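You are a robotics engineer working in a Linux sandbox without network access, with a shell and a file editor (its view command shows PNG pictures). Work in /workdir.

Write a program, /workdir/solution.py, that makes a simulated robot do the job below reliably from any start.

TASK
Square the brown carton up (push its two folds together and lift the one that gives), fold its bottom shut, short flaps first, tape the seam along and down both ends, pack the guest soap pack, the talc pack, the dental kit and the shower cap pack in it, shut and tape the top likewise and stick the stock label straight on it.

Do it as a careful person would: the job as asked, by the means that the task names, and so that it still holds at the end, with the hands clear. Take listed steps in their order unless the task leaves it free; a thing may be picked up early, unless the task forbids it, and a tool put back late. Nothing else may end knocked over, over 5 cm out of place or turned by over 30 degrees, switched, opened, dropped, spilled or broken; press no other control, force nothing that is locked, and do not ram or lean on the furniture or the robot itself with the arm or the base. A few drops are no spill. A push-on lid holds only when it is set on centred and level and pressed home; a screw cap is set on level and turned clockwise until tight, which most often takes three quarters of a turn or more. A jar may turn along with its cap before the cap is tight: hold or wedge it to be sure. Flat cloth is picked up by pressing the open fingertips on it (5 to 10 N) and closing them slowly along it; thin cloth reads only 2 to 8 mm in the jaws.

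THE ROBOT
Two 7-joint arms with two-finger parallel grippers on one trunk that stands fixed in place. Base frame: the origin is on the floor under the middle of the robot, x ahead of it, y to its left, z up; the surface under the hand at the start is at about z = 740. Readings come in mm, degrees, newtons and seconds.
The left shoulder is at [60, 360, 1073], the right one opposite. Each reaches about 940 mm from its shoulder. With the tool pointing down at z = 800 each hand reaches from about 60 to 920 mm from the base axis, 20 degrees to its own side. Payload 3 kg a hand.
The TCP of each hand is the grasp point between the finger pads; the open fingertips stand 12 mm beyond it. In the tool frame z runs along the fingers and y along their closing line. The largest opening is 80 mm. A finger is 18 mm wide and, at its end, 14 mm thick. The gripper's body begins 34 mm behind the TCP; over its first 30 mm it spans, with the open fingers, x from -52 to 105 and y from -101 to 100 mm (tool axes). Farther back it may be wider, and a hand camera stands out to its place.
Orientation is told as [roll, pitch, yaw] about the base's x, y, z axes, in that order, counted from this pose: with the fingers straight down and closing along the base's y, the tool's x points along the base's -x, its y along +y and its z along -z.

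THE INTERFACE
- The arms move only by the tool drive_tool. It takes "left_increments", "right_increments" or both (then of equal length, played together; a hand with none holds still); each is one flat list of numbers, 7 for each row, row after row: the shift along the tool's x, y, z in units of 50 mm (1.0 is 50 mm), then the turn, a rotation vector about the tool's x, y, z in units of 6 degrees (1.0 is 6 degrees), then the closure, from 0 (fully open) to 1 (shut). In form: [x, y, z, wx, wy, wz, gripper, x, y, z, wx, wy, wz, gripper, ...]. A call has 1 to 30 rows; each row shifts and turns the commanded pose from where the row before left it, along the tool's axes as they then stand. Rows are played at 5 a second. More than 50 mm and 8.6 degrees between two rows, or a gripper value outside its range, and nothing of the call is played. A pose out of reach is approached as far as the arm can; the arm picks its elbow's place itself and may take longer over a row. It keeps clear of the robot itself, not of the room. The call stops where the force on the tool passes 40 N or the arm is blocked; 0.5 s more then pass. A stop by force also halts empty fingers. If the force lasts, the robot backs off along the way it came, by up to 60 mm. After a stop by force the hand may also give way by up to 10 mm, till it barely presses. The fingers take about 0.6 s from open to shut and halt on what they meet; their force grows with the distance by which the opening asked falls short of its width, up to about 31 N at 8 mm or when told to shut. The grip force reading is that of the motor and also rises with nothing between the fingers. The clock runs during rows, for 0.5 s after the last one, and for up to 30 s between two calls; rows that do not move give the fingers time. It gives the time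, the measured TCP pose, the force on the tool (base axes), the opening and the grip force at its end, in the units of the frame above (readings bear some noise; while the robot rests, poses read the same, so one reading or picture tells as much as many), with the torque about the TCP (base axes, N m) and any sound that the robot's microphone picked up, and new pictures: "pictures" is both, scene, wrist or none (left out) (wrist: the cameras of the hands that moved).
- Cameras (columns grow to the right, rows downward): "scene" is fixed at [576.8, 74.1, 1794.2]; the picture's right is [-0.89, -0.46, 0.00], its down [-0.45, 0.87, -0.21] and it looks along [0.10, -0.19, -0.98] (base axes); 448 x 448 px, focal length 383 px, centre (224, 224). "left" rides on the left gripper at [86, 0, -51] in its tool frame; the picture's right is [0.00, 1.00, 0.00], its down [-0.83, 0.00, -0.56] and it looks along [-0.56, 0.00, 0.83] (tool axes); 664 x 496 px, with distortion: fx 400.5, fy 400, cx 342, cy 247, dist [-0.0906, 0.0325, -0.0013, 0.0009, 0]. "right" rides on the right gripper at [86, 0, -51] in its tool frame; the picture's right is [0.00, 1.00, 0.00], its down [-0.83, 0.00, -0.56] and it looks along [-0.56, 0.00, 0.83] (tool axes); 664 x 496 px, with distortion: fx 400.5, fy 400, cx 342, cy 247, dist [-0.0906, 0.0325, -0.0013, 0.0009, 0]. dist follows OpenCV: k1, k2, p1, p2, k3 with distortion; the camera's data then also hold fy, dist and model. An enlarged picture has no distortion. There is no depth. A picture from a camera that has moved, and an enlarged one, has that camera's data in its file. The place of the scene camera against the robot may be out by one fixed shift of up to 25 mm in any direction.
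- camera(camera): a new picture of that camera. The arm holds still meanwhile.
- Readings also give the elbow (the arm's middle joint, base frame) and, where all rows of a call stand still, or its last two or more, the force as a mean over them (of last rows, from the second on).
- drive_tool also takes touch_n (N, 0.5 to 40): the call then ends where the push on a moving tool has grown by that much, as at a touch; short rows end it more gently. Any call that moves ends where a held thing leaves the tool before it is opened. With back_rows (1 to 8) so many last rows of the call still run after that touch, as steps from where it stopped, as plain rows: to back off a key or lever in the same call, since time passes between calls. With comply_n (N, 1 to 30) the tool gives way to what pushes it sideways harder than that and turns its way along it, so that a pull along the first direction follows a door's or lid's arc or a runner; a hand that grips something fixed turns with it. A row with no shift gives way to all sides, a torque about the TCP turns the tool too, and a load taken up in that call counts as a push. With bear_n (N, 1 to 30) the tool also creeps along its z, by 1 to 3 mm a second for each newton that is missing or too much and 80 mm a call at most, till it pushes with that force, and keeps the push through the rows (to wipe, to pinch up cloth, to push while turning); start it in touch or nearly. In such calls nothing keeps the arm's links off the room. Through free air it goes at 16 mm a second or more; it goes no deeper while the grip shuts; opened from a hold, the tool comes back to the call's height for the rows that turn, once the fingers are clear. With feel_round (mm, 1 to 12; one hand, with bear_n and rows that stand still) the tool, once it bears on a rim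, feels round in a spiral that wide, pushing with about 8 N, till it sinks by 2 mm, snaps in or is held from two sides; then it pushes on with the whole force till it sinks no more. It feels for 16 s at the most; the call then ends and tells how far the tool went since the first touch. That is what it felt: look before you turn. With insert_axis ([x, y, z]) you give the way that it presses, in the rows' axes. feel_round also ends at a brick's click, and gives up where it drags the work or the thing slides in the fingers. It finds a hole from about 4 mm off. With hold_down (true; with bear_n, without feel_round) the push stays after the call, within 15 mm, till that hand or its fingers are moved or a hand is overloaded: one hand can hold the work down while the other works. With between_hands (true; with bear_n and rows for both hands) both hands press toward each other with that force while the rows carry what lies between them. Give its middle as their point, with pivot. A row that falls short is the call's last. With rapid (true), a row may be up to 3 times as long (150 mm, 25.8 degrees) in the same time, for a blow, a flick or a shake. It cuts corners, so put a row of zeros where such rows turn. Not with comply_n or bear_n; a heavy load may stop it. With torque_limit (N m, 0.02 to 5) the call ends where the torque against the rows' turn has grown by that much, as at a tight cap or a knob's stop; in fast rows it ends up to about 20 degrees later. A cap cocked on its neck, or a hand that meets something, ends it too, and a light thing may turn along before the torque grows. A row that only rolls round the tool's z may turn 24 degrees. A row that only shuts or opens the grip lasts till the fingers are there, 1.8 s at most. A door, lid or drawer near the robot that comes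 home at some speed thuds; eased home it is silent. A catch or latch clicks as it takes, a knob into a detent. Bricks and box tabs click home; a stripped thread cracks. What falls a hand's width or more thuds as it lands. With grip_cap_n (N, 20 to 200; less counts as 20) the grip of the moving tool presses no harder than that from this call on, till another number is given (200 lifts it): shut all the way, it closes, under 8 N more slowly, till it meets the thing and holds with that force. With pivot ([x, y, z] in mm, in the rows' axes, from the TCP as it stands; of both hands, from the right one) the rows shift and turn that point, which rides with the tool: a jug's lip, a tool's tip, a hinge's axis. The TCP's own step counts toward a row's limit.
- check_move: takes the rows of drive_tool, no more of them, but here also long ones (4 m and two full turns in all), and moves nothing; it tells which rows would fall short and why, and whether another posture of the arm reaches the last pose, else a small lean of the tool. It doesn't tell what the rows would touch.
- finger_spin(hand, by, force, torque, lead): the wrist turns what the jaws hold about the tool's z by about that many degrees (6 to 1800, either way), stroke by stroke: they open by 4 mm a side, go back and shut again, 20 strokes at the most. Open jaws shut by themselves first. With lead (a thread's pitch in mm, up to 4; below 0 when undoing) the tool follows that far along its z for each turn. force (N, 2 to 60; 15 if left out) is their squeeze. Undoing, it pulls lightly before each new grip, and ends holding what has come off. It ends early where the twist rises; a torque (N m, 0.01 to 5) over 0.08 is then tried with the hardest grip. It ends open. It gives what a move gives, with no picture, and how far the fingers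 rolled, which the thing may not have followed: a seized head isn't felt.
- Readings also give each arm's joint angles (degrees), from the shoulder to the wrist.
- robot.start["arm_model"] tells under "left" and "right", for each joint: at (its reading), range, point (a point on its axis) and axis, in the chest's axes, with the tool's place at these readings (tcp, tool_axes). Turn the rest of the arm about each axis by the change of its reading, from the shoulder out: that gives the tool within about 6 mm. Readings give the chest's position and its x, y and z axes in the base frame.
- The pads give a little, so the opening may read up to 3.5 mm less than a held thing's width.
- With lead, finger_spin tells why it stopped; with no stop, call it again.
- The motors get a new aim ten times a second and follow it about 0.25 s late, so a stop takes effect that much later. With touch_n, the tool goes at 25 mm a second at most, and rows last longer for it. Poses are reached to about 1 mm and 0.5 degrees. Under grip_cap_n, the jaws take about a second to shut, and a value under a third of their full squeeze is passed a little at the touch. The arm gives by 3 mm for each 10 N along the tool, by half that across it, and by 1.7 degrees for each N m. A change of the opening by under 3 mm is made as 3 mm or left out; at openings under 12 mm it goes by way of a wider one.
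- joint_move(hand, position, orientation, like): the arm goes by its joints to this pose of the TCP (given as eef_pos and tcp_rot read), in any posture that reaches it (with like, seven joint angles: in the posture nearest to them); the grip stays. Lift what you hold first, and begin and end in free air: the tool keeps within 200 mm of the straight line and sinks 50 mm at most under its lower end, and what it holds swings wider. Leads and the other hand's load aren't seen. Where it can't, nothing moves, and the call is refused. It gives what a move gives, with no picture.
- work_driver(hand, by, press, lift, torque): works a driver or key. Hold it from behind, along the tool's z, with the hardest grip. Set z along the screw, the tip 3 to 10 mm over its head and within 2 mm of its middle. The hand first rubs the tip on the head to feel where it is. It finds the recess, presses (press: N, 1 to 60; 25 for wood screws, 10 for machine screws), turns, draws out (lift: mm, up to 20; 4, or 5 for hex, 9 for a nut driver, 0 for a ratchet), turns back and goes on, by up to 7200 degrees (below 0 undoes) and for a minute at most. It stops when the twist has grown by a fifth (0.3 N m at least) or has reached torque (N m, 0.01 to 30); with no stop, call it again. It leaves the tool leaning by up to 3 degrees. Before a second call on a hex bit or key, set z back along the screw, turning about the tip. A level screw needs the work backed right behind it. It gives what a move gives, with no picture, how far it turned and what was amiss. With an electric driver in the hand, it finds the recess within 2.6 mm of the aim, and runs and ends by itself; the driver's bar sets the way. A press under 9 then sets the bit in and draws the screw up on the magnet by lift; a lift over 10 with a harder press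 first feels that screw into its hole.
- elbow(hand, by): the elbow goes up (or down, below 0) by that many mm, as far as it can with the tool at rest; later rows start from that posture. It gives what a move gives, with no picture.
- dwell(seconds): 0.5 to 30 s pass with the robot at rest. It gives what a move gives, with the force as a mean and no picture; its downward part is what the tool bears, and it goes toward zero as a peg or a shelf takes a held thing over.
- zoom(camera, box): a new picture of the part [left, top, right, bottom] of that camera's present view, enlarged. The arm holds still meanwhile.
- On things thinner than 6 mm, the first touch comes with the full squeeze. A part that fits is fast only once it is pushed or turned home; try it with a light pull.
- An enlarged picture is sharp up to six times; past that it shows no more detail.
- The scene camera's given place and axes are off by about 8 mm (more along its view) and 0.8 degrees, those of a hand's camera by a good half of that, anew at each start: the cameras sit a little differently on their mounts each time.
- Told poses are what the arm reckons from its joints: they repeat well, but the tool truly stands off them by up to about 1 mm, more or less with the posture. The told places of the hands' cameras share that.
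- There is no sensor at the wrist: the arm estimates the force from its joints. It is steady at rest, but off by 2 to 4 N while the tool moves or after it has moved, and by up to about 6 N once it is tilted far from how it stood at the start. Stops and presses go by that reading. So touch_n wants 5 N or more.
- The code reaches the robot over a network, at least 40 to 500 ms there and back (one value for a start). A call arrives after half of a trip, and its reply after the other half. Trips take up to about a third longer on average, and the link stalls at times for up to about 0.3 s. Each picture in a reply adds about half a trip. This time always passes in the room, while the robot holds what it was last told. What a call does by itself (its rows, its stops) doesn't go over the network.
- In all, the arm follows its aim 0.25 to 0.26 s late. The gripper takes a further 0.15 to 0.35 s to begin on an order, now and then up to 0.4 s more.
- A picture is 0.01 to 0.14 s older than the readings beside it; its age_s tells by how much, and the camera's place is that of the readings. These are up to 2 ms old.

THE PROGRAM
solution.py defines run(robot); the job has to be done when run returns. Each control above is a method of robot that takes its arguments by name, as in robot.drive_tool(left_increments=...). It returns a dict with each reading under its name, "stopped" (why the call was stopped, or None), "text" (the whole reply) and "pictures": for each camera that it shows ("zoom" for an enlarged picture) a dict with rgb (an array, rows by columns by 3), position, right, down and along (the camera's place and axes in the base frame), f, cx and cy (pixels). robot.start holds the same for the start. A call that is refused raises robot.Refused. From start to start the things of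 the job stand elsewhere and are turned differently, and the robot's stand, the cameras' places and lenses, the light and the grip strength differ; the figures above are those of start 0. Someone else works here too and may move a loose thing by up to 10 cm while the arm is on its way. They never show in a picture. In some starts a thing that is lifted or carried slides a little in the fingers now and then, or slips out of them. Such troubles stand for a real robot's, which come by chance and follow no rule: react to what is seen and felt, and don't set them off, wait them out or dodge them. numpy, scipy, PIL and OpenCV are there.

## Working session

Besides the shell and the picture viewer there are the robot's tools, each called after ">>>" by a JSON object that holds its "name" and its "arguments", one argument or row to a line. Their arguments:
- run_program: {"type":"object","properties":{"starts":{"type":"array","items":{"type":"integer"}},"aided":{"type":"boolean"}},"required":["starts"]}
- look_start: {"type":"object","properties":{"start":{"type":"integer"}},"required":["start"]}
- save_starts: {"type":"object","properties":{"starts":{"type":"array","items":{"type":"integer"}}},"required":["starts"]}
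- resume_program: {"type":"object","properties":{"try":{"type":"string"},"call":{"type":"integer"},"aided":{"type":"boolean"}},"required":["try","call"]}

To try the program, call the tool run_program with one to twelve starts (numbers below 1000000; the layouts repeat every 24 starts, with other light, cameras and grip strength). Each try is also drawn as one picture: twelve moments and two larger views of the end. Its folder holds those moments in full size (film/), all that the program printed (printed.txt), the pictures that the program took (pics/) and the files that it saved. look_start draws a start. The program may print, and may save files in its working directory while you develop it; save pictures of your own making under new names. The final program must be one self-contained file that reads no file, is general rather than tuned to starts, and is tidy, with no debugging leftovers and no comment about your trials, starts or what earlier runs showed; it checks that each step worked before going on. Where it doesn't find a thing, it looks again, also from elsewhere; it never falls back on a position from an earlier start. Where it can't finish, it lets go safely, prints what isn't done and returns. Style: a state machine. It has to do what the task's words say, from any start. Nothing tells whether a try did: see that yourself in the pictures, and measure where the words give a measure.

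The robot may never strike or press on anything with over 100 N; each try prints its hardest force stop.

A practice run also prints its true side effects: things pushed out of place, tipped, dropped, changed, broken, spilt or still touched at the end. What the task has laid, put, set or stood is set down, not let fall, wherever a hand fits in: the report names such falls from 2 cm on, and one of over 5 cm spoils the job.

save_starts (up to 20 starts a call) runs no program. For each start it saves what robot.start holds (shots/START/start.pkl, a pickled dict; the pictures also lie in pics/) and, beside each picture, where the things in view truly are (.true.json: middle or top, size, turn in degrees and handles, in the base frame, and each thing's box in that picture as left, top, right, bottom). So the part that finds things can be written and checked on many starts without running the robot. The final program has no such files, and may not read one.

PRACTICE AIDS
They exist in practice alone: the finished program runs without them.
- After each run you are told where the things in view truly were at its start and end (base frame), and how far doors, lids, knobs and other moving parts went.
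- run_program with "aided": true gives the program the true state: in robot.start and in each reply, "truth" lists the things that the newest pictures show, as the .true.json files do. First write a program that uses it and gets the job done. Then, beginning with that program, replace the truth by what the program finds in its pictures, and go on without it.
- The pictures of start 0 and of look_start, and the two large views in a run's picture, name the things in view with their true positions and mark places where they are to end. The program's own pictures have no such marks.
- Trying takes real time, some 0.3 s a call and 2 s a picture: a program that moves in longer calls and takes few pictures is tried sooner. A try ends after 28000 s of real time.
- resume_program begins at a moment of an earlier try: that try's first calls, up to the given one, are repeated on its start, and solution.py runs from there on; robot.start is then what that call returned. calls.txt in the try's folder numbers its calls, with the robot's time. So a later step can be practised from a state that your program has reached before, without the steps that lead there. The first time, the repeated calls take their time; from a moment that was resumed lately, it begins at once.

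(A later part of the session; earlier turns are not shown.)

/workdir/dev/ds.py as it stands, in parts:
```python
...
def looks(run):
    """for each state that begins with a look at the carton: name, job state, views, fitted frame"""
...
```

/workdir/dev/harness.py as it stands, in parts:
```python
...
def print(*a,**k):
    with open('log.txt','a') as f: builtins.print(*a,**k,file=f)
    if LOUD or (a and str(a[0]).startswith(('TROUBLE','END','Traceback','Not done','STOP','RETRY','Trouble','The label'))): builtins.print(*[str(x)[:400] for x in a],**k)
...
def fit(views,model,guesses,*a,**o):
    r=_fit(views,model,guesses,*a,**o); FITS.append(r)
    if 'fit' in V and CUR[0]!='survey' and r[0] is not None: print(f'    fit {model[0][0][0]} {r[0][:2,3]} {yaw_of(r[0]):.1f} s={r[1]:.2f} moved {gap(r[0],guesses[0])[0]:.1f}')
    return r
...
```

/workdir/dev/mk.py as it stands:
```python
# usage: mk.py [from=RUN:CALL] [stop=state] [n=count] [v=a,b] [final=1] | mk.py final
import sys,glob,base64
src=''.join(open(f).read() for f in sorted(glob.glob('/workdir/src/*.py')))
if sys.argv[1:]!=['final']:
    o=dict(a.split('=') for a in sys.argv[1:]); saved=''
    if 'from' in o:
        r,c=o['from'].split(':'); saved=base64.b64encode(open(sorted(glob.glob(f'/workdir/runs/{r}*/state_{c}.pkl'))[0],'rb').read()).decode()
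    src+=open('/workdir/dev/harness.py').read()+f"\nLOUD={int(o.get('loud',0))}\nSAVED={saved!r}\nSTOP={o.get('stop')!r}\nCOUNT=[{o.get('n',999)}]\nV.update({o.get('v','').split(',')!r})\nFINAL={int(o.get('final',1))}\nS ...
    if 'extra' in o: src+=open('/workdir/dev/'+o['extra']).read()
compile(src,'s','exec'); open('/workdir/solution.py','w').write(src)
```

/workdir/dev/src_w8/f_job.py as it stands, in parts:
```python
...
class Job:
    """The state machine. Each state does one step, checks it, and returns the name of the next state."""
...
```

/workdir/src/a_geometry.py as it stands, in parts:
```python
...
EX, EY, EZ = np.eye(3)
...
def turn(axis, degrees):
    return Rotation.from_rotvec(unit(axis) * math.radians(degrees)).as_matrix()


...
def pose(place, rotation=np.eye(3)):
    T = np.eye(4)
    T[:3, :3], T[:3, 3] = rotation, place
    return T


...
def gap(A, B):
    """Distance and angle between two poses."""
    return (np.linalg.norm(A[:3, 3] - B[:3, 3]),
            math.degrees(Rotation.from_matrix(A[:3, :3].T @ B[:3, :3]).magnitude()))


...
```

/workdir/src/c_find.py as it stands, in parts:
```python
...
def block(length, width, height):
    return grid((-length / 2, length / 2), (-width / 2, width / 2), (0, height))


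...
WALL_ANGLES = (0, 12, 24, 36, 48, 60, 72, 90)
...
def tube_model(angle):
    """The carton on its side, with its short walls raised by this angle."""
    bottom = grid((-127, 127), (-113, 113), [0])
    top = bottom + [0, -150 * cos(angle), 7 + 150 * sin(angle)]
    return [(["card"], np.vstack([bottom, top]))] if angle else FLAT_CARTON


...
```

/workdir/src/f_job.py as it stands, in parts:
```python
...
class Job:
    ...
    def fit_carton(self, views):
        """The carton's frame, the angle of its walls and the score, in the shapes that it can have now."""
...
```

```bash
cd /workdir/dev && cat ds.py off.py tf.py | head -120; ls /workdir/runs/074_start8 | head -50 | tr '\n' ' '
```

```text
from off import *
def looks(run):
    """for each state that begins with a look at the carton: name, job state, views, fitted frame"""
    d=f'/workdir/runs/{run}'; st,log=pickle.load(open(d+'/log.pkl','rb'))
    fs=[f for f in sorted(glob.glob(d+'/pics/*.png'),key=lambda f:int(f.split('/')[-1].split('_')[0])) if not os.path.basename(f).startswith('000_')]
    cams=[(n,s,kw['camera']) for n,s,k,kw,r in log if k=='camera']; assert len(cams)<=len(fs)
    P={n:f for (n,s,c),f in zip(cams,fs)}
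    calls=sorted(int(f.split('_')[-1][:-4]) for f in glob.glob(d+'/state_*.pkl'))
    for (n,s,c),(m,s2,c2) in zip(cams,cams[1:]):
        if m==n+1 and c=='left' and c2=='right' and s!='survey':
            S=pickle.load(open(d+f'/state_{max(k for k in calls if k<n)}.pkl','rb'))[1]
            job=Job.__new__(Job); job.__dict__.update(S['job'])
            V=[View(load(P[k]),S['arms']['mount'][h],S['arms']['table_tone'][h],80) for k,h in ((n,'left'),(m,'right'))]
            model = {"flat": FLAT_CARTON, "tube": tube_model(90)}.get(job.shape) or [(["card"], block(*((157, 227) if job.across else (227, 157)), job.rim))]
            job.carton,sc=fit(V,model,[job.carton],18,8,job.shape=='open')
            yield s,n,job,V,[P[n],P[m]]
import sys,pickle,time,glob,os,json
exec(''.join(open(f).read() for f in sorted(glob.glob('/workdir/src/[a-f]_*.py'))))
from vis import tile, save, load
np.set_printoptions(precision=2,suppress=True,linewidth=200)
def pics(run):
    d=sorted(glob.glob(f'/workdir/runs/{run}*'))[-1]
    return {os.path.basename(f)[:-4]:f for f in sorted(glob.glob(d+'/pics/*.png'))}
def state(run,call=None):
    d=sorted(glob.glob(f'/workdir/runs/{run}*'))[-1]
    fs=sorted(glob.glob(d+'/state_*.pkl'),key=lambda f:int(f.split('_')[-1][:-4]))
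    return pickle.load(open(fs[-1] if call is None else d+f'/state_{call}.pkl','rb'))[1]
def draw(im,view,model,frame,col=(0,255,0),open_top=False):
    for _,c in model:
        for p in view.project(apply(frame,outline(view,c,frame,open_top).points)): cv2.circle(im,(int(round(p[0])),int(round(p[1]))),1,col,-1)
from ds import *
def sc(job,v,hand,A,width=3):
    half,hinge,w=(112,job.rim-6,60) if job.across else (77,job.rim-2,100)
    E=Edges([[(-w,0,0),(w,0,0)]])
    pts=np.array([apply(job.carton,E.points+flap_point(hand,half,hinge,a,74,0)) for a in A]); ways=np.broadcast_to(E.ways@job.carton[:3,:3].T,pts.shape)
    step,seen=v.steps(pts,ways,width); return np.median(np.linalg.norm(step,axis=-1),axis=1)
R={}
for run in sys.argv[1:]:
    for s,n,job,V,fs in looks(run):
        if job.shape=='open' and s!='flip':
            o=f'{run[-8:]:8s}'
            for h,v,u in zip(HANDS,V,V[::-1]):
                half,hinge=(112,job.rim-6) if job.across else (77,job.rim-2)
                pts=apply(job.carton,grid(range(-50,51,10),SIDE[h]*np.arange(half-55,half-10,8),[hinge+3]))
                o+=f"  | out {sc(job,v,h,np.arange(-60,-19,2)).max():.2f} up {sc(job,v,h,np.arange(-8,11,2)).max():.2f} down {sc(job,v,h,np.arange(74,101,2)).max():.2f} card {colour_share([v],pts,'card'):.2f}"
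            R.setdefault((s,job.bottom_up,job.across),[]).append(o)
        elif s in('flip','take_label','smooth_label'):
            seam=apply(job.carton,grid(range(-105,106,5),(-14,-8),[job.rim]))
            R.setdefault((s,job.bottom_up,job.across),[]).append(f"{run[-8:]:8s} orange {[round(colour_share([v],seam,'orange'),2) for v in V]} tone {[np.median(v.tones(seam[None])[0][0],axis=0) for v in V]} card {[np.median(v.tones(seam[None]-45*job.carton[:3,1])[0][0],axis=0) for v in V]}")
for k,v in R.items():
    print(k); print('\n'.join(v[:7]))
calls.txt film film.png log.pkl log.txt pics printed.txt solution.py state_0.pkl state_109.pkl state_120.pkl state_139.pkl state_145.pkl state_16.pkl state_178.pkl state_182.pkl state_194.pkl state_201.pkl state_211.pkl state_218.pkl state_234.pkl state_250.pkl state_267.pkl state_27.pkl state_283.pkl state_292.pkl state_302.pkl state_321.pkl state_327.pkl state_359.pkl state_363.pkl state_37.pkl state_376.pkl state_391.pkl state_48.pkl state_6.pkl state_61.pkl state_64.pkl state_72.pkl state_89.pkl state_99.pkl 
```

```bash
cd /workdir/dev && cat > tw.py <<'EOF'
from ds import *
Job.arms=None
for run in sys.argv[1:]:
    for s,n,job,V,fs in looks(run):
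        t=time.process_time(); C=job.carton
        if job.shape in ("open","shut"): models={90:[(["card"], block(*((157, 227) if job.across else (227, 157)), job.rim))]}
        else: models={a:tube_model(a) for a in ([0] if job.shape=='flat' else WALL_ANGLES)}
        o=''
        for a,m in models.items():
            r=[fit(V,m,[C],re,sw,job.shape=='open') for re,sw in ((18,8),(120,24))]
            o+=f' {a}:{r[0][1]:.2f}/{r[1][1]:.2f}({gap(r[1][0],C)[0]:.0f})'
        # displaced guess
        G=C@pose([60,-70,0],turn(EZ,10)); job.carton=G; f,a,sc=job.fit_carton(V)
        print(run[-7:],s[:10],job.shape,o,f'| moved: {gap(f,C)[0]:.0f} a={a} {sc:.2f} t={time.process_time()-t:.1f}',flush=True)
EOF
timeout 550 python3 tw.py 074_start8 074_start13 074_start2 2>&1 | tail -60
```

```text
_start8 drag flat  0:0.59/0.59(0) | moved: 0 a=0 0.54 t=2.6
_start8 drag flat  0:0.58/0.58(0) | moved: 0 a=0 0.53 t=2.1
_start8 stand_up tube  0:0.14/0.21(126) 12:0.15/0.23(110) 24:0.14/0.20(81) 36:0.17/0.21(80) 48:0.20/0.22(46) 60:0.26/0.26(13) 72:0.29/0.29(4) 90:0.47/0.47(0) | moved: 0 a=90 0.42 t=14.9
_start8 fold_short open  90:0.54/0.54(0) | moved: 1 a=90 0.49 t=0.5
_start8 turn_carto open  90:0.55/0.55(0) | moved: 1 a=90 0.50 t=0.5
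_start8 fold_long open  90:0.58/0.58(0) | moved: 1 a=90 0.53 t=0.6
_start8 flip open  90:0.60/0.60(0) | moved: 0 a=90 0.55 t=0.6
_start8 splay open  90:0.63/0.63(0) | moved: 1 a=90 0.58 t=0.4
_start8 turn_carto open  90:0.62/0.62(0) | moved: 0 a=90 0.56 t=0.4
_start8 splay open  90:0.61/0.61(0) | moved: 0 a=90 0.56 t=0.4
_start8 pack open  90:0.61/0.61(0) | moved: 2 a=90 0.56 t=0.4
_start8 pack open  90:0.59/0.59(0) | moved: 0 a=90 0.54 t=0.4
_start8 pack open  90:0.63/0.63(0) | moved: 0 a=90 0.58 t=0.3
_start8 pack open  90:0.60/0.60(0) | moved: 1 a=90 0.55 t=0.4
_start8 fold_short open  90:0.61/0.61(0) | moved: 0 a=90 0.56 t=0.4
_start8 turn_carto open  90:0.60/0.60(0) | moved: 0 a=90 0.55 t=0.4
_start8 fold_long open  90:0.61/0.61(0) | moved: 0 a=90 0.55 t=0.4
_start8 take_label shut  90:0.56/0.56(0) | moved: 0 a=90 0.51 t=0.9
_start8 smooth_lab shut  90:0.56/0.56(0) | moved: 0 a=90 0.51 t=0.9
start13 drag flat  0:0.58/0.58(0) | moved: 0 a=0 0.52 t=2.2
start13 drag flat  0:0.54/0.54(0) | moved: 0 a=0 0.48 t=2.2
start13 stand_up tube  0:0.13/0.22(121) 12:0.13/0.23(104) 24:0.14/0.24(90) 36:0.16/0.21(73) 48:0.22/0.23(44) 60:0.28/0.28(12) 72:0.27/0.27(4) 90:0.49/0.49(0) | moved: 0 a=90 0.44 t=14.7
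start13 fold_short open  90:0.56/0.56(0) | moved: 1 a=90 0.52 t=0.5
start13 turn_carto open  90:0.56/0.56(0) | moved: 0 a=90 0.51 t=0.5
start13 fold_long open  90:0.59/0.59(0) | moved: 0 a=90 0.54 t=0.6
_start2 drag flat  0:0.57/0.57(0) | moved: 0 a=0 0.51 t=2.4
_start2 drag flat  0:0.57/0.57(0) | moved: 0 a=0 0.52 t=2.4
_start2 stand_up tube  0:0.15/0.21(121) 12:0.13/0.22(107) 24:0.13/0.26(80) 36:0.17/0.21(80) 48:0.22/0.22(35) 60:0.24/0.24(13) 72:0.26/0.26(5) 90:0.46/0.46(0) | moved: 0 a=90 0.41 t=15.0
_start2 fold_short open  90:0.53/0.53(0) | moved: 1 a=90 0.48 t=0.5
_start2 turn_carto open  90:0.52/0.52(1) | moved: 5 a=90 0.47 t=0.6
_start2 fold_long open  90:0.52/0.53(1) | moved: 0 a=90 0.48 t=0.6
```

```bash
cd /workdir && python3 dev/mk.py v=none
```

```text
(no output)
```

>>> {"name": "run_program", "arguments": {
  "starts": [0,2,4,10,13,16,18,20,21,1],
  "aided": true
}}

```text
start 0: the program ran to its end; ended at 884 s after 416 calls; force stops 0; side effects: none; picture: runs/075_start0/film.png
truly, at the start (base frame, mm): brown carton middle [736.0, -215.0, 742.0], turned -87.0 degrees; guest soap pack middle [600.0, 36.0, 756.0], turned -112.0 degrees; brown carton inside top [692.0, -217.0, 818.0], turned -87.0 degrees; talc pack middle [702.0, 232.0, 757.0], turned 49.0 degrees; dental kit middle [717.0, -20.0, 754.0], turned -122.0 degrees; shower cap pack middle [586.0, 151.0, 754.0], turned 29.0 degrees; stock label middle [843.0, 124.0, 815.0], turned -56.0 degrees; brown carton left bottom flap middle [649.0, -185.0, 748.0], turned to 0.0 degrees (shut 90.0, open 0.0); brown carton front bottom flap middle [647.0, -220.0, 742.0], turned to 0.0 degrees (shut 90.0, open 0.0); brown carton back bottom flap middle [656.0,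 -370.0, 751.0], turned to 0.0 degrees (shut 90.0, open 0.0); brown carton left wall middle [734.0, -180.0, 748.0], turned to 2.0 degrees (shut 90.0, open 0.0); brown carton right bottom flap middle [662.0, -404.0, 744.0], turned to -0.0 degrees (shut 90.0, open 0.0); brown carton back wall middle [745.0, -364.0, 751.0], turned to 178.0 degrees (shut 90.0, open 0.0); label feeder middle [865.0, 139.0, 777.0], turned -56.0 degrees; brown carton left top flap middle [819.0, -175.0, 748.0], turned to 0.0 degrees (shut 90.0, open 0.0); brown carton front top flap middle [825.0, -209.0, 742.0], turned to 0.0 degrees (shut 90.0, open 0.0)
truly, at the end (base frame, mm): brown carton middle [644.0, -222.0, 792.0], turned -179.0 degrees; stock label middle [635.0, -108.0, 845.0], turned -89.0 degrees; brown carton front top flap middle [643.0, -184.0, 843.0], turned to 90.2 degrees (shut 90.0, open 0.0); brown carton back top flap middle [639.0, -107.0, 843.0], turned to 90.2 degrees (shut 90.0, open 0.0); brown carton back wall middle [638.0, -69.0, 792.0], turned to 91.1 degrees (shut 90.0, open 0.0); brown carton left top flap middle [715.0, -144.0, 839.0], turned to 89.9 degrees (shut 90.0, open 0.0); brown carton right top flap middle [567.0, -146.0, 839.0], turned to 89.9 degrees (shut 90.0, open 0.0); brown carton left wall middle [753.0, -143.0, 792.0], turned to 88.9 degrees (shut 90.0, open 0.0); brown carton right wall middle [529.0, -148.0, 792.0], turned to 88.9 degrees (shut 90.0, open 0.0); brown carton front bottom flap middle [643.0, -184.0, 742.0], turned to 90.0 degrees (shut 90.0, open 0.0); brown carton back bottom flap middle [639.0, -107.0, 742.0], turned to 90.0 degrees (shut 90.0, open 0.0); label feeder middle [865.0, 138.0, 777.0], turned -56.0 degrees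; blue tape gun middle [746.0, -598.0, 769.0], turned -2.0 degrees
truly, parts that move: brown carton left bottom flap turns from 90 (shut) to 0 (open) degrees: 0 at the start, 0 to 142.5 on the way, 89.7 at the end; brown carton front bottom flap turns from 90 (shut) to 0 (open) degrees: 0 at the start, 0 to 90.3 on the way, 90 at the end; brown carton back bottom flap turns from 90 (shut) to 0 (open) degrees: 0 at the start, 0 to 90.3 on the way, 90 at the end; brown carton left wall turns from 90 (shut) to 0 (open) degrees: 2 at the start, 2 to 135 on the way, 88.9 at the end; brown carton right bottom flap turns from 90 (shut) to 0 (open) degrees: -0 at the start, -0 to 144 on the way, 89.7 at the end; brown carton back wall turns from 90 (shut) to 0 (open) degrees: 178 at the start, 45 to 178 on the way, 91.1 at the end; brown carton left top flap turns from 90 (shut) to 0 (open) degrees: 0 at the start, -75.2 to 138.7 on the way, 89.9 at the end; brown carton front top flap turns from 90 (shut) to 0 (open) degrees: 0 at the start, -73.7 to 90.3 on the way, 90.2 at the end
END 415 883.0

start 2: the program ran to its end; ended at 865 s after 429 calls; force stops 0; side effects: none; picture: runs/075_start2/film.png
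truly, at the start (base frame, mm): brown carton middle [545.0, -319.0, 742.0], turned -92.0 degrees; guest soap pack middle [515.0, -61.0, 756.0], turned 32.0 degrees; brown carton inside top [501.0, -318.0, 818.0], turned -92.0 degrees; talc pack middle [500.0, 142.0, 757.0], turned 104.0 degrees; dental kit middle [645.0, -127.0, 754.0], turned 42.0 degrees; shower cap pack middle [588.0, 38.0, 754.0], turned 99.0 degrees; stock label middle [776.0, -69.0, 815.0], turned -74.0 degrees; brown carton back bottom flap middle [452.0, -466.0, 751.0], turned to 0.0 degrees (shut 90.0, open 0.0); brown carton back wall middle [541.0, -469.0, 751.0], turned to 178.0 degrees (shut 90.0, open 0.0); brown carton front bottom flap middle [456.0, -316.0, 742.0], turned to 0.0 degrees (shut 90.0, open 0.0); brown carton left bottom flap middle [461.0, -281.0, 748.0], turned to 0.0 degrees (shut 90.0, open 0.0); brown carton back top flap middle [629.0, -472.0, 751.0], turned to 0.0 degrees (shut 90.0, open 0.0); brown carton left wall middle [546.0, -284.0, 748.0], turned to 2.0 degrees (shut 90.0, open 0.0); brown carton front top flap middle [634.0, -322.0, 742.0], turned to 0.0 degrees (shut 90.0, open 0.0); brown carton left top flap middle [631.0, -287.0, 748.0], turned to 0.0 degrees (shut 90.0, open 0.0); label feeder middle [801.0, -62.0, 777.0], turned -74.0 degrees
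truly, at the end (base frame, mm): brown carton middle [650.0, -271.0, 792.0], turned -91.0 degrees; guest soap pack middle [693.0, 81.0, 756.0], turned 90.0 degrees; brown carton inside top [573.0, -270.0, 748.0], turned -91.0 degrees; talc pack middle [468.0, 53.0, 757.0], turned 106.0 degrees; dental kit middle [634.0, 180.0, 754.0], turned 30.0 degrees; shower cap pack middle [587.0, 38.0, 754.0], turned 98.0 degrees; stock label middle [776.0, -69.0, 815.0], turned -74.0 degrees; brown carton left top flap middle [575.0, -137.0, 870.0], turned to -36.5 degrees (shut 90.0, open 0.0); brown carton right top flap middle [571.0, -406.0, 869.0], turned to -37.6 degrees (shut 90.0, open 0.0); brown carton left wall middle [575.0, -159.0, 792.0], turned to 89.1 degrees (shut 90.0, open 0.0); blue tape gun middle [661.0, -717.0, 769.0], turned 29.0 degrees; brown carton back top flap middle [473.0, -271.0, 874.0], turned to -37.1 degrees (shut 90.0, open 0.0); brown carton right wall middle [571.0, -383.0, 792.0], turned to 89.1 degrees (shut 90.0, open 0.0); brown carton left bottom flap middle [575.0, -198.0, 746.0], turned to 89.9 degrees (shut 90.0, open 0.0); brown carton back wall middle [496.0, -271.0, 792.0], turned to 90.9 degrees (shut 90.0, open 0.0); brown carton front top flap middle [672.0, -272.0, 874.0], turned to -36.3 degrees (shut 90.0, open 0.0)
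truly, parts that move: brown carton back bottom flap turns from 90 (shut) to 0 (open) degrees: 0 at the start, 0 to 90.3 on the way, 90 at the end; brown carton back wall turns from 90 (shut) to 0 (open) degrees: 178 at the start, 45 to 178 on the way, 90.9 at the end; brown carton front bottom flap turns from 90 (shut) to 0 (open) degrees: 0 at the start, -0.1 to 90.3 on the way, 90.2 at the end; brown carton left bottom flap turns from 90 (shut) to 0 (open) degrees: 0 at the start, 0 to 143.9 on the way, 89.9 at the end; brown carton back top flap turns from 90 (shut) to 0 (open) degrees: 0 at the start, -75.6 to 0.9 on the way, -37.1 at the end; brown carton left wall turns from 90 (shut) to 0 (open) degrees: 2 at the start, 2 to 135 on the way, 89.1 at the end; brown carton front top flap turns from 90 (shut) to 0 (open) degrees: 0 at the start, -74.3 to 1.1 on the way, -36.3 at the end; brown carton left top flap turns from 90 (shut) to 0 (open) degrees: 0 at the start, -74.4 to 0 on the way, -36.5 at the end
Trouble in set_walls: there is nothing to press on
Trouble in pack: the talc pack is not in the fingers
Trouble in pack: a hand cannot reach its place
Trouble in pack: a hand cannot reach its place
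Trouble in pack: a hand cannot reach its place
Trouble in pack: a hand cannot reach its place
Trouble in pack: a hand cannot reach its place
Trouble in pack: a hand cannot reach its place
Trouble in pack: a hand cannot reach its place
Trouble in pack: a hand cannot reach its place
Not done: pack the talc pack; pack the guest soap pack; pack the shower cap pack; pack the dental kit; shut and tape the top; stick the label on
END 428 864.8

start 4: the program ran to its end; ended at 1003 s after 403 calls; force stops 0; side effects: gc cap broken; picture: runs/075_start4/film.png
truly, at the start (base frame, mm): brown carton middle [510.0, -219.0, 742.0], turned -82.0 degrees; guest soap pack middle [460.0, -29.0, 756.0], turned 89.0 degrees; brown carton inside top [466.0, -226.0, 818.0], turned -82.0 degrees; talc pack middle [662.0, 80.0, 757.0], turned 75.0 degrees; dental kit middle [489.0, 94.0, 754.0], turned -167.0 degrees; shower cap pack middle [530.0, 218.0, 754.0], turned -41.0 degrees; stock label middle [719.0, -51.0, 815.0], turned -127.0 degrees; brown carton back wall middle [531.0, -368.0, 751.0], turned to 178.0 degrees (shut 90.0, open 0.0); brown carton back bottom flap middle [443.0, -380.0, 751.0], turned to 0.0 degrees (shut 90.0, open 0.0); brown carton front bottom flap middle [422.0, -232.0, 742.0], turned to 0.0 degrees (shut 90.0, open 0.0); brown carton back top flap middle [619.0, -355.0, 751.0], turned to 0.0 degrees (shut 90.0, open 0.0); brown carton left wall middle [505.0, -185.0, 748.0], turned to 2.0 degrees (shut 90.0, open 0.0); brown carton left bottom flap middle [421.0, -197.0, 748.0], turned to 0.0 degrees (shut 90.0, open 0.0); brown carton front top flap middle [598.0, -207.0, 742.0], turned to 0.0 degrees (shut 90.0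, open 0.0); brown carton left top flap middle [589.0, -173.0, 748.0], turned to 0.0 degrees (shut 90.0, open 0.0); blue tape gun middle [590.0, -583.0, 769.0], turned 3.0 degrees
truly, at the end (base frame, mm): brown carton middle [578.0, -315.0, 792.0], turned -164.0 degrees; stock label middle [551.0, -207.0, 845.0], turned -73.0 degrees; brown carton front top flap middle [567.0, -279.0, 843.0], turned to 90.2 degrees (shut 90.0, open 0.0); brown carton back top flap middle [544.0, -205.0, 843.0], turned to 90.2 degrees (shut 90.0, open 0.0); brown carton back wall middle [533.0, -168.0, 792.0], turned to 90.6 degrees (shut 90.0, open 0.0); brown carton left top flap middle [626.0, -221.0, 839.0], turned to 89.9 degrees (shut 90.0, open 0.0); brown carton right top flap middle [485.0, -262.0, 839.0], turned to 89.9 degrees (shut 90.0, open 0.0); blue tape gun middle [592.0, -581.0, 769.0], turned 3.0 degrees; brown carton left wall middle [663.0, -210.0, 792.0], turned to 89.4 degrees (shut 90.0, open 0.0); brown carton right wall middle [448.0, -273.0, 792.0], turned to 89.4 degrees (shut 90.0, open 0.0); brown carton front bottom flap middle [567.0, -279.0, 742.0], turned to 90.0 degrees (shut 90.0, open 0.0); brown carton back bottom flap middle [544.0, -205.0, 742.0], turned to 90.0 degrees (shut 90.0, open 0.0); label feeder middle [740.0, -67.0, 777.0], turned -127.0 degrees
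truly, parts that move: brown carton back wall turns from 90 (shut) to 0 (open) degrees: 178 at the start, 45 to 178 on the way, 90.6 at the end; brown carton back bottom flap turns from 90 (shut) to 0 (open) degrees: 0 at the start, 0 to 90.3 on the way, 90 at the end; brown carton front bottom flap turns from 90 (shut) to 0 (open) degrees: 0 at the start, -0.2 to 90.3 on the way, 90 at the end; brown carton back top flap turns from 90 (shut) to 0 (open) degrees: 0 at the start, -75.6 to 90.3 on the way, 90.2 at the end; brown carton left wall turns from 90 (shut) to 0 (open) degrees: 2 at the start, 2 to 135 on the way, 89.4 at the end; brown carton left bottom flap turns from 90 (shut) to 0 (open) degrees: 0 at the start, 0 to 142.4 on the way, 89.7 at the end; brown carton front top flap turns from 90 (shut) to 0 (open) degrees: 0 at the start, -72.7 to 90.3 on the way, 90.2 at the end; brown carton left top flap turns from 90 (shut) to 0 (open) degrees: 0 at the start, -74.2 to 138.7 on the way, 89.9 at the end
END 402 1000.9

start 10: the program ran to its end; ended at 405 s after 192 calls; force stops 0; side effects: none; picture: runs/075_start10/film.png
truly, at the start (base frame, mm): brown carton middle [661.0, -234.0, 742.0], turned -55.0 degrees; guest soap pack middle [592.0, -32.0, 756.0], turned -85.0 degrees; brown carton inside top [625.0, -259.0, 818.0], turned -55.0 degrees; talc pack middle [775.0, 177.0, 757.0], turned -136.0 degrees; dental kit middle [729.0, -5.0, 754.0], turned -152.0 degrees; shower cap pack middle [671.0, 158.0, 754.0], turned 59.0 degrees; stock label middle [864.0, -8.0, 815.0], turned -92.0 degrees; brown carton left bottom flap middle [572.0, -254.0, 748.0], turned to 0.0 degrees (shut 90.0, open 0.0); brown carton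 front bottom flap middle [588.0, -285.0, 742.0], turned to 0.0 degrees (shut 90.0, open 0.0); brown carton left wall middle [641.0, -205.0, 748.0], turned to 2.0 degrees (shut 90.0, open 0.0); brown carton back bottom flap middle [674.0, -408.0, 751.0], turned to 0.0 degrees (shut 90.0, open 0.0); label feeder middle [890.0, -9.0, 777.0], turned -92.0 degrees; brown carton left top flap middle [711.0, -157.0, 748.0], turned to 0.0 degrees (shut 90.0, open 0.0); brown carton back wall middle [747.0, -357.0, 751.0], turned to 178.0 degrees (shut 90.0, open 0.0); brown carton front top flap middle [734.0, -183.0, 742.0], turned to 0.0 degrees (shut 90.0, open 0.0)
truly, at the end (base frame, mm): brown carton middle [646.0, -74.0, 866.0], turned 180.0 degrees; guest soap pack middle [593.0, 221.0, 756.0], turned -120.0 degrees; brown carton inside top [646.0, -151.0, 911.0], turned 180.0 degrees; talc pack middle [775.0, 177.0, 757.0], turned -136.0 degrees; dental kit middle [753.0, 280.0, 754.0], turned -151.0 degrees; shower cap pack middle [671.0, 158.0, 754.0], turned 59.0 degrees; stock label middle [864.0, -8.0, 815.0], turned -92.0 degrees; brown carton right bottom flap middle [571.0, -151.0, 915.0], turned to 88.0 degrees (shut 90.0, open 0.0); brown carton back bottom flap middle [643.0, -197.0, 940.0], turned to 53.2 degrees (shut 90.0, open 0.0); brown carton front bottom flap middle [646.0, -104.0, 940.0], turned to 53.2 degrees (shut 90.0, open 0.0); blue tape gun middle [821.0, -648.0, 769.0], turned 55.0 degrees; brown carton right wall middle [533.0, -151.0, 866.0], turned to 88.8 degrees (shut 90.0, open 0.0); brown carton left bottom flap middle [718.0, -150.0, 915.0], turned to 88.0 degrees (shut 90.0, open 0.0); brown carton back wall middle [643.0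, -227.0, 866.0], turned to 91.2 degrees (shut 90.0, open 0.0); brown carton right top flap middle [533.0, -150.0, 782.0], turned to -0.0 degrees (shut 90.0, open 0.0); brown carton left wall middle [756.0, -151.0, 866.0], turned to 88.8 degrees (shut 90.0, open 0.0)
truly, parts that move: brown carton left bottom flap turns from 90 (shut) to 0 (open) degrees: 0 at the start, 0 to 143.4 on the way, 88 at the end; brown carton front bottom flap turns from 90 (shut) to 0 (open) degrees: 0 at the start, 0 to 90.3 on the way, 53.2 at the end; brown carton left wall turns from 90 (shut) to 0 (open) degrees: 2 at the start, 2 to 134.3 on the way, 88.8 at the end; brown carton back bottom flap turns from 90 (shut) to 0 (open) degrees: 0 at the start, 0 to 90.3 on the way, 53.2 at the end; brown carton left top flap turns from 90 (shut) to 0 (open) degrees: 0 at the start, 0 to 0 on the way, 0 at the end; brown carton back wall turns from 90 (shut) to 0 (open) degrees: 178 at the start, 45.7 to 178 on the way, 91.2 at the end; brown carton front top flap turns from 90 (shut) to 0 (open) degrees: 0 at the start, 0 to 1 on the way, 1 at the end; brown carton right bottom flap turns from 90 (shut) to 0 (open) degrees: -0 at the start, -0 to 141.8 on the way, 88 at the end
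Trouble in tape: a hand cannot reach its place
Trouble in recover: stopped in row 11 (right hand): the held thing left the tool; the commanded pose is now the measured one
Trouble in check_gun: a hand cannot reach its place
Trouble in check_gun: a hand cannot reach its place
Trouble in check_gun: a hand cannot reach its place
Trouble in check_gun: a hand cannot reach its place
Trouble in check_gun: a hand cannot reach its place
Trouble in check_gun: a hand cannot reach its place
Not done: shut and tape the bottom; pack the talc pack; pack the guest soap pack; pack the shower cap pack; pack the dental kit; shut and tape the top; stick the label on
END 191 404.4

start 13: the program ran to its end; ended at 606 s after 321 calls; force stops 0; side effects: none; picture: runs/075_start13/film.png
truly, at the start (base frame, mm): brown carton middle [710.0, -209.0, 742.0], turned -76.0 degrees; guest soap pack middle [509.0, 207.0, 756.0], turned -33.0 degrees; brown carton inside top [667.0, -220.0, 818.0], turned -76.0 degrees; talc pack middle [645.0, 209.0, 757.0], turned -112.0 degrees; dental kit middle [650.0, 11.0, 754.0], turned -108.0 degrees; shower cap pack middle [761.0, 169.0, 754.0], turned -52.0 degrees; stock label middle [768.0, 42.0, 815.0], turned -95.0 degrees; brown carton left bottom flap middle [620.0, -196.0, 748.0], turned to 0.0 degrees (shut 90.0, open 0.0); brown carton front bottom flap middle [624.0, -231.0, 742.0], turned to 0.0 degrees (shut 90.0, open 0.0); brown carton left wall middle [702.0, -175.0, 748.0], turned to 2.0 degrees (shut 90.0, open 0.0); brown carton back bottom flap middle [660.0, -376.0, 751.0], turned to 0.0 degrees (shut 90.0, open 0.0); brown carton back wall middle [746.0, -355.0, 751.0], turned to 178.0 degrees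 (shut 90.0, open 0.0); brown carton left top flap middle [784.0, -155.0, 748.0], turned to 0.0 degrees (shut 90.0, open 0.0); brown carton front top flap middle [797.0, -188.0, 742.0], turned to 0.0 degrees (shut 90.0, open 0.0); brown carton back top flap middle [833.0, -334.0, 751.0], turned to 0.0 degrees (shut 90.0, open 0.0); label feeder middle [794.0, 40.0, 777.0], turned -95.0 degrees
truly, at the end (base frame, mm): brown carton middle [553.0, -122.0, 866.0], turned -175.0 degrees; guest soap pack middle [509.0, 207.0, 756.0], turned -33.0 degrees; brown carton inside top [559.0, -199.0, 911.0], turned -175.0 degrees; talc pack middle [645.0, 209.0, 757.0], turned -112.0 degrees; dental kit middle [637.0, 78.0, 754.0], turned -30.0 degrees; shower cap pack middle [755.0, 199.0, 754.0], turned -121.0 degrees; stock label middle [768.0, 42.0, 815.0], turned -95.0 degrees; brown carton right bottom flap middle [484.0, -207.0, 914.0], turned to 88.6 degrees (shut 90.0, open 0.0); brown carton back bottom flap middle [559.0, -245.0, 940.0], turned to 53.2 degrees (shut 90.0, open 0.0); brown carton front bottom flap middle [555.0, -153.0, 940.0], turned to 53.3 degrees (shut 90.0, open 0.0); brown carton right wall middle [446.0, -209.0, 866.0], turned to 88.0 degrees (shut 90.0, open 0.0); brown carton left bottom flap middle [630.0, -191.0, 914.0], turned to 88.6 degrees (shut 90.0, open 0.0); brown carton back wall middle [561.0, -276.0, 866.0], turned to 92.0 degrees (shut 90.0, open 0.0); brown carton right top flap middle [446.0, -209.0, 782.0], turned to -0.0 degrees (shut 90.0, open 0.0); brown carton left wall middle [668.0, -189.0, 866.0], turned to 88.0 degrees (shut 90.0, open 0.0); brown carton back top flap middle [561.0, -275.0, 778.0], turned to 1.2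 degrees (shut 90.0, open 0.0)
truly, parts that move: brown carton left bottom flap turns from 90 (shut) to 0 (open) degrees: 0 at the start, 0 to 145.3 on the way, 88.6 at the end; brown carton front bottom flap turns from 90 (shut) to 0 (open) degrees: 0 at the start, 0 to 90.3 on the way, 53.3 at the end; brown carton left wall turns from 90 (shut) to 0 (open) degrees: 2 at the start, 2 to 135 on the way, 88 at the end; brown carton back bottom flap turns from 90 (shut) to 0 (open) degrees: 0 at the start, 0 to 90.3 on the way, 53.2 at the end; brown carton back wall turns from 90 (shut) to 0 (open) degrees: 178 at the start, 45 to 178 on the way, 92 at the end; brown carton left top flap turns from 90 (shut) to 0 (open) degrees: 0 at the start, 0 to 0 on the way, 0 at the end; brown carton front top flap turns from 90 (shut) to 0 (open) degrees: 0 at the start, -0.1 to 1.2 on the way, 0.9 at the end; brown carton back top flap turns from 90 (shut) to 0 (open) degrees: 0 at the start, 0 to 2.5 on the way, 1.2 at the end
Trouble in tape: stopped in row 7 (right hand): the held thing left the tool; the commanded pose is now the measured one
Trouble in tape: the roller does not meet the carton
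Trouble in take_gun: stopped in row 8 (right hand): the held thing left the tool; the commanded pose is now the measured one
Trouble in tape: stopped in row 19 (right hand): the held thing left the tool; the commanded pose is now the measured one
Trouble in check_gun: the tape gun is not to be found
Trouble in check_gun: the tape gun is not to be found
Trouble in check_gun: the tape gun is not to be found
Not done: shut and tape the bottom; pack the talc pack; pack the guest soap pack; pack the shower cap pack; pack the dental kit; shut and tape the top; stick the label on
END 320 606.0

start 16: the program ran to its end; ended at 1470 s after 695 calls; force stops 0; side effects: none; picture: runs/075_start16/film.png
truly, at the start (base frame, mm): brown carton middle [479.0, -172.0, 742.0], turned -107.0 degrees; guest soap pack middle [416.0, 75.0, 756.0], turned 44.0 degrees; brown carton inside top [437.0, -159.0, 818.0], turned -107.0 degrees; talc pack middle [543.0, 147.0, 757.0], turned -74.0 degrees; dental kit middle [680.0, -105.0, 754.0], turned -58.0 degrees; shower cap pack middle [638.0, 232.0, 754.0], turned 30.0 degrees; stock label middle [648.0, 53.0, 815.0], turned -84.0 degrees; brown carton back top flap middle [520.0, -342.0, 751.0], turned to 0.0 degrees (shut 90.0, open 0.0); brown carton back wall middle [435.0, -315.0, 751.0], turned to 178.0 degrees (shut 90.0, open 0.0); brown carton right top flap middle [506.0, -374.0, 744.0], turned to -0.0 degrees (shut 90.0, open 0.0); brown carton right wall middle [425.0, -349.0, 744.0], turned to 2.0 degrees (shut 90.0, open 0.0); brown carton front top flap middle [564.0, -198.0, 742.0], turned to 0.0 degrees (shut 90.0, open 0.0); label feeder middle [674.0, 55.0, 777.0], turned -84.0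 degrees; brown carton left top flap middle [571.0, -164.0, 748.0], turned to 0.0 degrees (shut 90.0, open 0.0); brown carton back bottom flap middle [350.0, -289.0, 751.0], turned to 0.0 degrees (shut 90.0, open 0.0); brown carton left wall middle [490.0, -139.0, 748.0], turned to 2.0 degrees (shut 90.0, open 0.0)
truly, at the end (base frame, mm): brown carton middle [543.0, -326.0, 792.0], turned -179.0 degrees; stock label middle [536.0, -215.0, 845.0], turned -89.0 degrees; brown carton front top flap middle [542.0, -288.0, 843.0], turned to 90.2 degrees (shut 90.0, open 0.0); brown carton back top flap middle [541.0, -211.0, 843.0], turned to 90.2 degrees (shut 90.0, open 0.0); brown carton back wall middle [540.0, -172.0, 792.0], turned to 90.2 degrees (shut 90.0, open 0.0); brown carton left top flap middle [615.0, -248.0, 839.0], turned to 89.9 degrees (shut 90.0, open 0.0); brown carton right top flap middle [468.0, -250.0, 839.0], turned to 89.9 degrees (shut 90.0, open 0.0); blue tape gun middle [560.0, -581.0, 769.0], turned 8.0 degrees; label feeder middle [674.0, 55.0, 777.0], turned -84.0 degrees; brown carton left wall middle [653.0, -248.0, 792.0], turned to 89.8 degrees (shut 90.0, open 0.0); brown carton right wall middle [430.0, -251.0, 792.0], turned to 89.8 degrees (shut 90.0, open 0.0); brown carton front bottom flap middle [542.0, -288.0, 742.0], turned to 90.0 degrees (shut 90.0, open 0.0); brown carton back bottom flap middle [541.0, -211.0, 742.0], turned to 90.0 degrees (shut 90.0, open 0.0); leaflet middle [855.0, -312.0, 873.0], turned -87.0 degrees
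truly, parts that move: brown carton back top flap turns from 90 (shut) to 0 (open) degrees: 0 at the start, -74.8 to 90.3 on the way, 90.2 at the end; brown carton back wall turns from 90 (shut) to 0 (open) degrees: 178 at the start, 45 to 178 on the way, 90.2 at the end; brown carton right top flap turns from 90 (shut) to 0 (open) degrees: -0 at the start, -76.2 to 141.6 on the way, 89.9 at the end; brown carton right wall turns from 90 (shut) to 0 (open) degrees: 2 at the start, 2 to 135 on the way, 89.8 at the end; brown carton front top flap turns from 90 (shut) to 0 (open) degrees: 0 at the start, -73.8 to 90.3 on the way, 90.2 at the end; brown carton left top flap turns from 90 (shut) to 0 (open) degrees: 0 at the start, -74.9 to 138.7 on the way, 89.9 at the end; brown carton back bottom flap turns from 90 (shut) to 0 (open) degrees: 0 at the start, 0 to 90.3 on the way, 90 at the end; brown carton left wall turns from 90 (shut) to 0 (open) degrees: 2 at the start, 2 to 135 on the way, 89.8 at the end
Trouble in tape: the roller does not meet the carton
Trouble in tape: the roller does not meet the carton
Trouble in tape: the roller does not meet the carton
Trouble in tape: the roller does not meet the carton
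Trouble in tape: the roller does not meet the carton
END 694 1468.6

start 18: the program ran to its end; ended at 977 s after 451 calls; force stops 0; side effects: none; picture: runs/075_start18/film.png
truly, at the start (base frame, mm): brown carton middle [724.0, -234.0, 742.0], turned -102.0 degrees; guest soap pack middle [649.0, -10.0, 756.0], turned -104.0 degrees; brown carton inside top [680.0, -225.0, 818.0], turned -102.0 degrees; talc pack middle [741.0, 210.0, 757.0], turned 88.0 degrees; dental kit middle [776.0, 35.0, 754.0], turned 141.0 degrees; shower cap pack middle [620.0, 119.0, 754.0], turned -102.0 degrees; stock label middle [903.0, -31.0, 815.0], turned -93.0 degrees; brown carton back bottom flap middle [606.0, -362.0, 751.0], turned to 0.0 degrees (shut 90.0, open 0.0); brown carton front bottom flap middle [637.0, -216.0, 742.0], turned to 0.0 degrees (shut 90.0, open 0.0); brown carton back wall middle [693.0, -381.0, 751.0], turned to 178.0 degrees (shut 90.0, open 0.0); brown carton left bottom flap middle [648.0, -182.0, 748.0], turned to 0.0 degrees (shut 90.0, open 0.0); brown carton left wall middle [731.0, -199.0, 748.0], turned to 2.0 degrees (shut 90.0, open 0.0); brown carton back top flap middle [780.0, -399.0, 751.0], turned to 0.0 degrees (shut 90.0, open 0.0); brown carton front top flap middle [811.0, -252.0, 742.0], turned to 0.0 degrees (shut 90.0, open 0.0); brown carton left top flap middle [814.0, -217.0, 748.0], turned to 0.0 degrees (shut 90.0, open 0.0)
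truly, at the end (base frame, mm): brown carton middle [666.0, -224.0, 792.0], turned 174.0 degrees; talc pack middle [744.0, -164.0, 764.0], turned -100.0 degrees; dental kit middle [674.0, -156.0, 817.0], turned 82.0 degrees; shower cap pack middle [670.0, -153.0, 789.0], turned 83.0 degrees; stock label middle [903.0, -31.0, 815.0], turned -93.0 degrees; brown carton right top flap middle [600.0, -140.0, 841.0], turned to 87.7 degrees (shut 90.0, open 0.0); brown carton back top flap middle [677.0, -102.0, 866.0], turned to 53.2 degrees (shut 90.0, open 0.0); brown carton front top flap middle [669.0, -194.0, 866.0], turned to 53.2 degrees (shut 90.0, open 0.0); brown carton right wall middle [562.0, -136.0, 792.0], turned to 89.4 degrees (shut 90.0, open 0.0); brown carton left top flap middle [746.0, -156.0, 841.0], turned to 87.6 degrees (shut 90.0, open 0.0); brown carton back wall middle [680.0, -71.0, 792.0], turned to 90.7 degrees (shut 90.0, open 0.0); brown carton right bottom flap middle [600.0, -140.0, 745.0], turned to 89.7 degrees (shut 90.0, open 0.0); brown carton front bottom flap middle [670.0, -186.0, 742.0], turned to 90.0 degrees (shut 90.0, open 0.0); brown carton left wall middle [784.0, -159.0, 792.0], turned to 89.4 degrees (shut 90.0, open 0.0)
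truly, parts that move: brown carton back bottom flap turns from 90 (shut) to 0 (open) degrees: 0 at the start, 0 to 90.3 on the way, 90 at the end; brown carton front bottom flap turns from 90 (shut) to 0 (open) degrees: 0 at the start, 0 to 90.3 on the way, 90 at the end; brown carton back wall turns from 90 (shut) to 0 (open) degrees: 178 at the start, 45 to 178 on the way, 90.7 at the end; brown carton left bottom flap turns from 90 (shut) to 0 (open) degrees: 0 at the start, 0 to 143.1 on the way, 89.7 at the end; brown carton left wall turns from 90 (shut) to 0 (open) degrees: 2 at the start, 2 to 135 on the way, 89.4 at the end; brown carton back top flap turns from 90 (shut) to 0 (open) degrees: 0 at the start, -75.9 to 90.3 on the way, 53.2 at the end; brown carton front top flap turns from 90 (shut) to 0 (open) degrees: 0 at the start, -73.4 to 90.3 on the way, 53.2 at the end; brown carton left top flap turns from 90 (shut) to 0 (open) degrees: 0 at the start, -76 to 138.7 on the way, 87.6 at the end
Trouble in tape: stopped in row 24 (right hand): the held thing left the tool; the commanded pose is now the measured one
Trouble in check_gun: the tape gun is not to be found
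Trouble in check_gun: the tape gun is not to be found
Trouble in check_gun: the tape gun is not to be found
Trouble in check_gun: the tape gun is not to be found
Trouble in check_gun: the tape gun is not to be found
Trouble in check_gun: the tape gun is not to be found
Not done: shut and tape the top; stick the label on
END 450 976.6

start 20: the program ran to its end; ended at 518 s after 274 calls; force stops 0; side effects: none; picture: runs/075_start20/film.png
truly, at the start (base frame, mm): brown carton middle [690.0, -149.0, 742.0], turned -117.0 degrees; guest soap pack middle [507.0, 98.0, 756.0], turned -127.0 degrees; brown carton inside top [650.0, -128.0, 818.0], turned -117.0 degrees; talc pack middle [501.0, -32.0, 757.0], turned -139.0 degrees; dental kit middle [759.0, 226.0, 754.0], turned -10.0 degrees; shower cap pack middle [574.0, 252.0, 754.0], turned 63.0 degrees; stock label middle [729.0, 99.0, 815.0], turned -108.0 degrees; brown carton back bottom flap middle [542.0, -241.0, 751.0], turned to 0.0 degrees (shut 90.0, open 0.0); brown carton back wall middle [621.0, -282.0, 751.0], turned to 178.0 degrees (shut 90.0, open 0.0); brown carton back top flap middle [700.0, -323.0, 751.0], turned to 0.0 degrees (shut 90.0, open 0.0); brown carton front bottom flap middle [611.0, -108.0, 742.0], turned to 0.0 degrees (shut 90.0, open 0.0); brown carton left bottom flap middle [630.0, -79.0, 748.0], turned to 0.0 degrees (shut 90.0, open 0.0); label feeder middle [754.0, 91.0, 777.0], turned -108.0 degrees; brown carton left wall middle [706.0, -117.0, 748.0], turned to 2.0 degrees (shut 90.0, open 0.0); brown carton front top flap middle [769.0, -189.0, 742.0], turned to 0.0 degrees (shut 90.0, open 0.0); blue tape gun middle [646.0, -539.0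, 769.0], turned 8.0 degrees
truly, at the end (base frame, mm): brown carton middle [610.0, -138.0, 866.0], turned 178.0 degrees; guest soap pack middle [675.0, 341.0, 756.0], turned 179.0 degrees; brown carton inside top [607.0, -214.0, 911.0], turned 178.0 degrees; talc pack middle [513.0, 340.0, 757.0], turned -120.0 degrees; dental kit middle [760.0, 265.0, 754.0], turned -11.0 degrees; shower cap pack middle [574.0, 252.0, 754.0], turned 63.0 degrees; stock label middle [729.0, 99.0, 815.0], turned -108.0 degrees; brown carton right bottom flap middle [531.0, -212.0, 914.0], turned to 88.2 degrees (shut 90.0, open 0.0); brown carton back bottom flap middle [601.0, -261.0, 940.0], turned to 53.1 degrees (shut 90.0, open 0.0); brown carton front bottom flap middle [609.0, -168.0, 940.0], turned to 53.2 degrees (shut 90.0, open 0.0); brown carton right wall middle [493.0, -210.0, 866.0], turned to 88.6 degrees (shut 90.0, open 0.0); brown carton left bottom flap middle [679.0, -217.0, 914.0], turned to 88.2 degrees (shut 90.0, open 0.0); brown carton back wall middle [600.0, -291.0, 866.0], turned to 91.4 degrees (shut 90.0, open 0.0); brown carton right top flap middle [493.0, -210.0, 782.0], turned to 0.0 degrees (shut 90.0, open 0.0); brown carton left wall middle [717.0, -219.0, 866.0], turned to 88.6 degrees (shut 90.0, open 0.0); brown carton back top flap middle [600.0, -290.0, 778.0], turned to 1.4 degrees (shut 90.0, open 0.0)
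truly, parts that move: brown carton back bottom flap turns from 90 (shut) to 0 (open) degrees: 0 at the start, 0 to 90.2 on the way, 53.1 at the end; brown carton back wall turns from 90 (shut) to 0 (open) degrees: 178 at the start, 48.7 to 178 on the way, 91.4 at the end; brown carton back top flap turns from 90 (shut) to 0 (open) degrees: 0 at the start, -0.4 to 1.5 on the way, 1.4 at the end; brown carton front bottom flap turns from 90 (shut) to 0 (open) degrees: 0 at the start, -0.1 to 90.3 on the way, 53.2 at the end; brown carton left bottom flap turns from 90 (shut) to 0 (open) degrees: 0 at the start, 0 to 143.9 on the way, 88.2 at the end; brown carton left wall turns from 90 (shut) to 0 (open) degrees: 2 at the start, 2 to 131.3 on the way, 88.6 at the end; brown carton front top flap turns from 90 (shut) to 0 (open) degrees: 0 at the start, 0 to 0.9 on the way, 0.7 at the end; brown carton right bottom flap turns from 90 (shut) to 0 (open) degrees: -0 at the start, -0 to 141.6 on the way, 88.2 at the end
Trouble in tape: stopped in row 18 (right hand): the held thing left the tool; the commanded pose is now the measured one
Trouble in check_gun: the tape gun is not to be found
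Trouble in check_gun: the tape gun is not to be found
Trouble in check_gun: the tape gun is not to be found
Trouble in check_gun: the tape gun is not to be found
Trouble in check_gun: the tape gun is not to be found
Trouble in check_gun: the tape gun is not to be found
Not done: shut and tape the bottom; pack the talc pack; pack the guest soap pack; pack the shower cap pack; pack the dental kit; shut and tape the top; stick the label on
END 273 517.2

start 21: the program ran to its end; ended at 959 s after 427 calls; force stops 0; side effects: gc cap broken; picture: runs/075_start21/film.png
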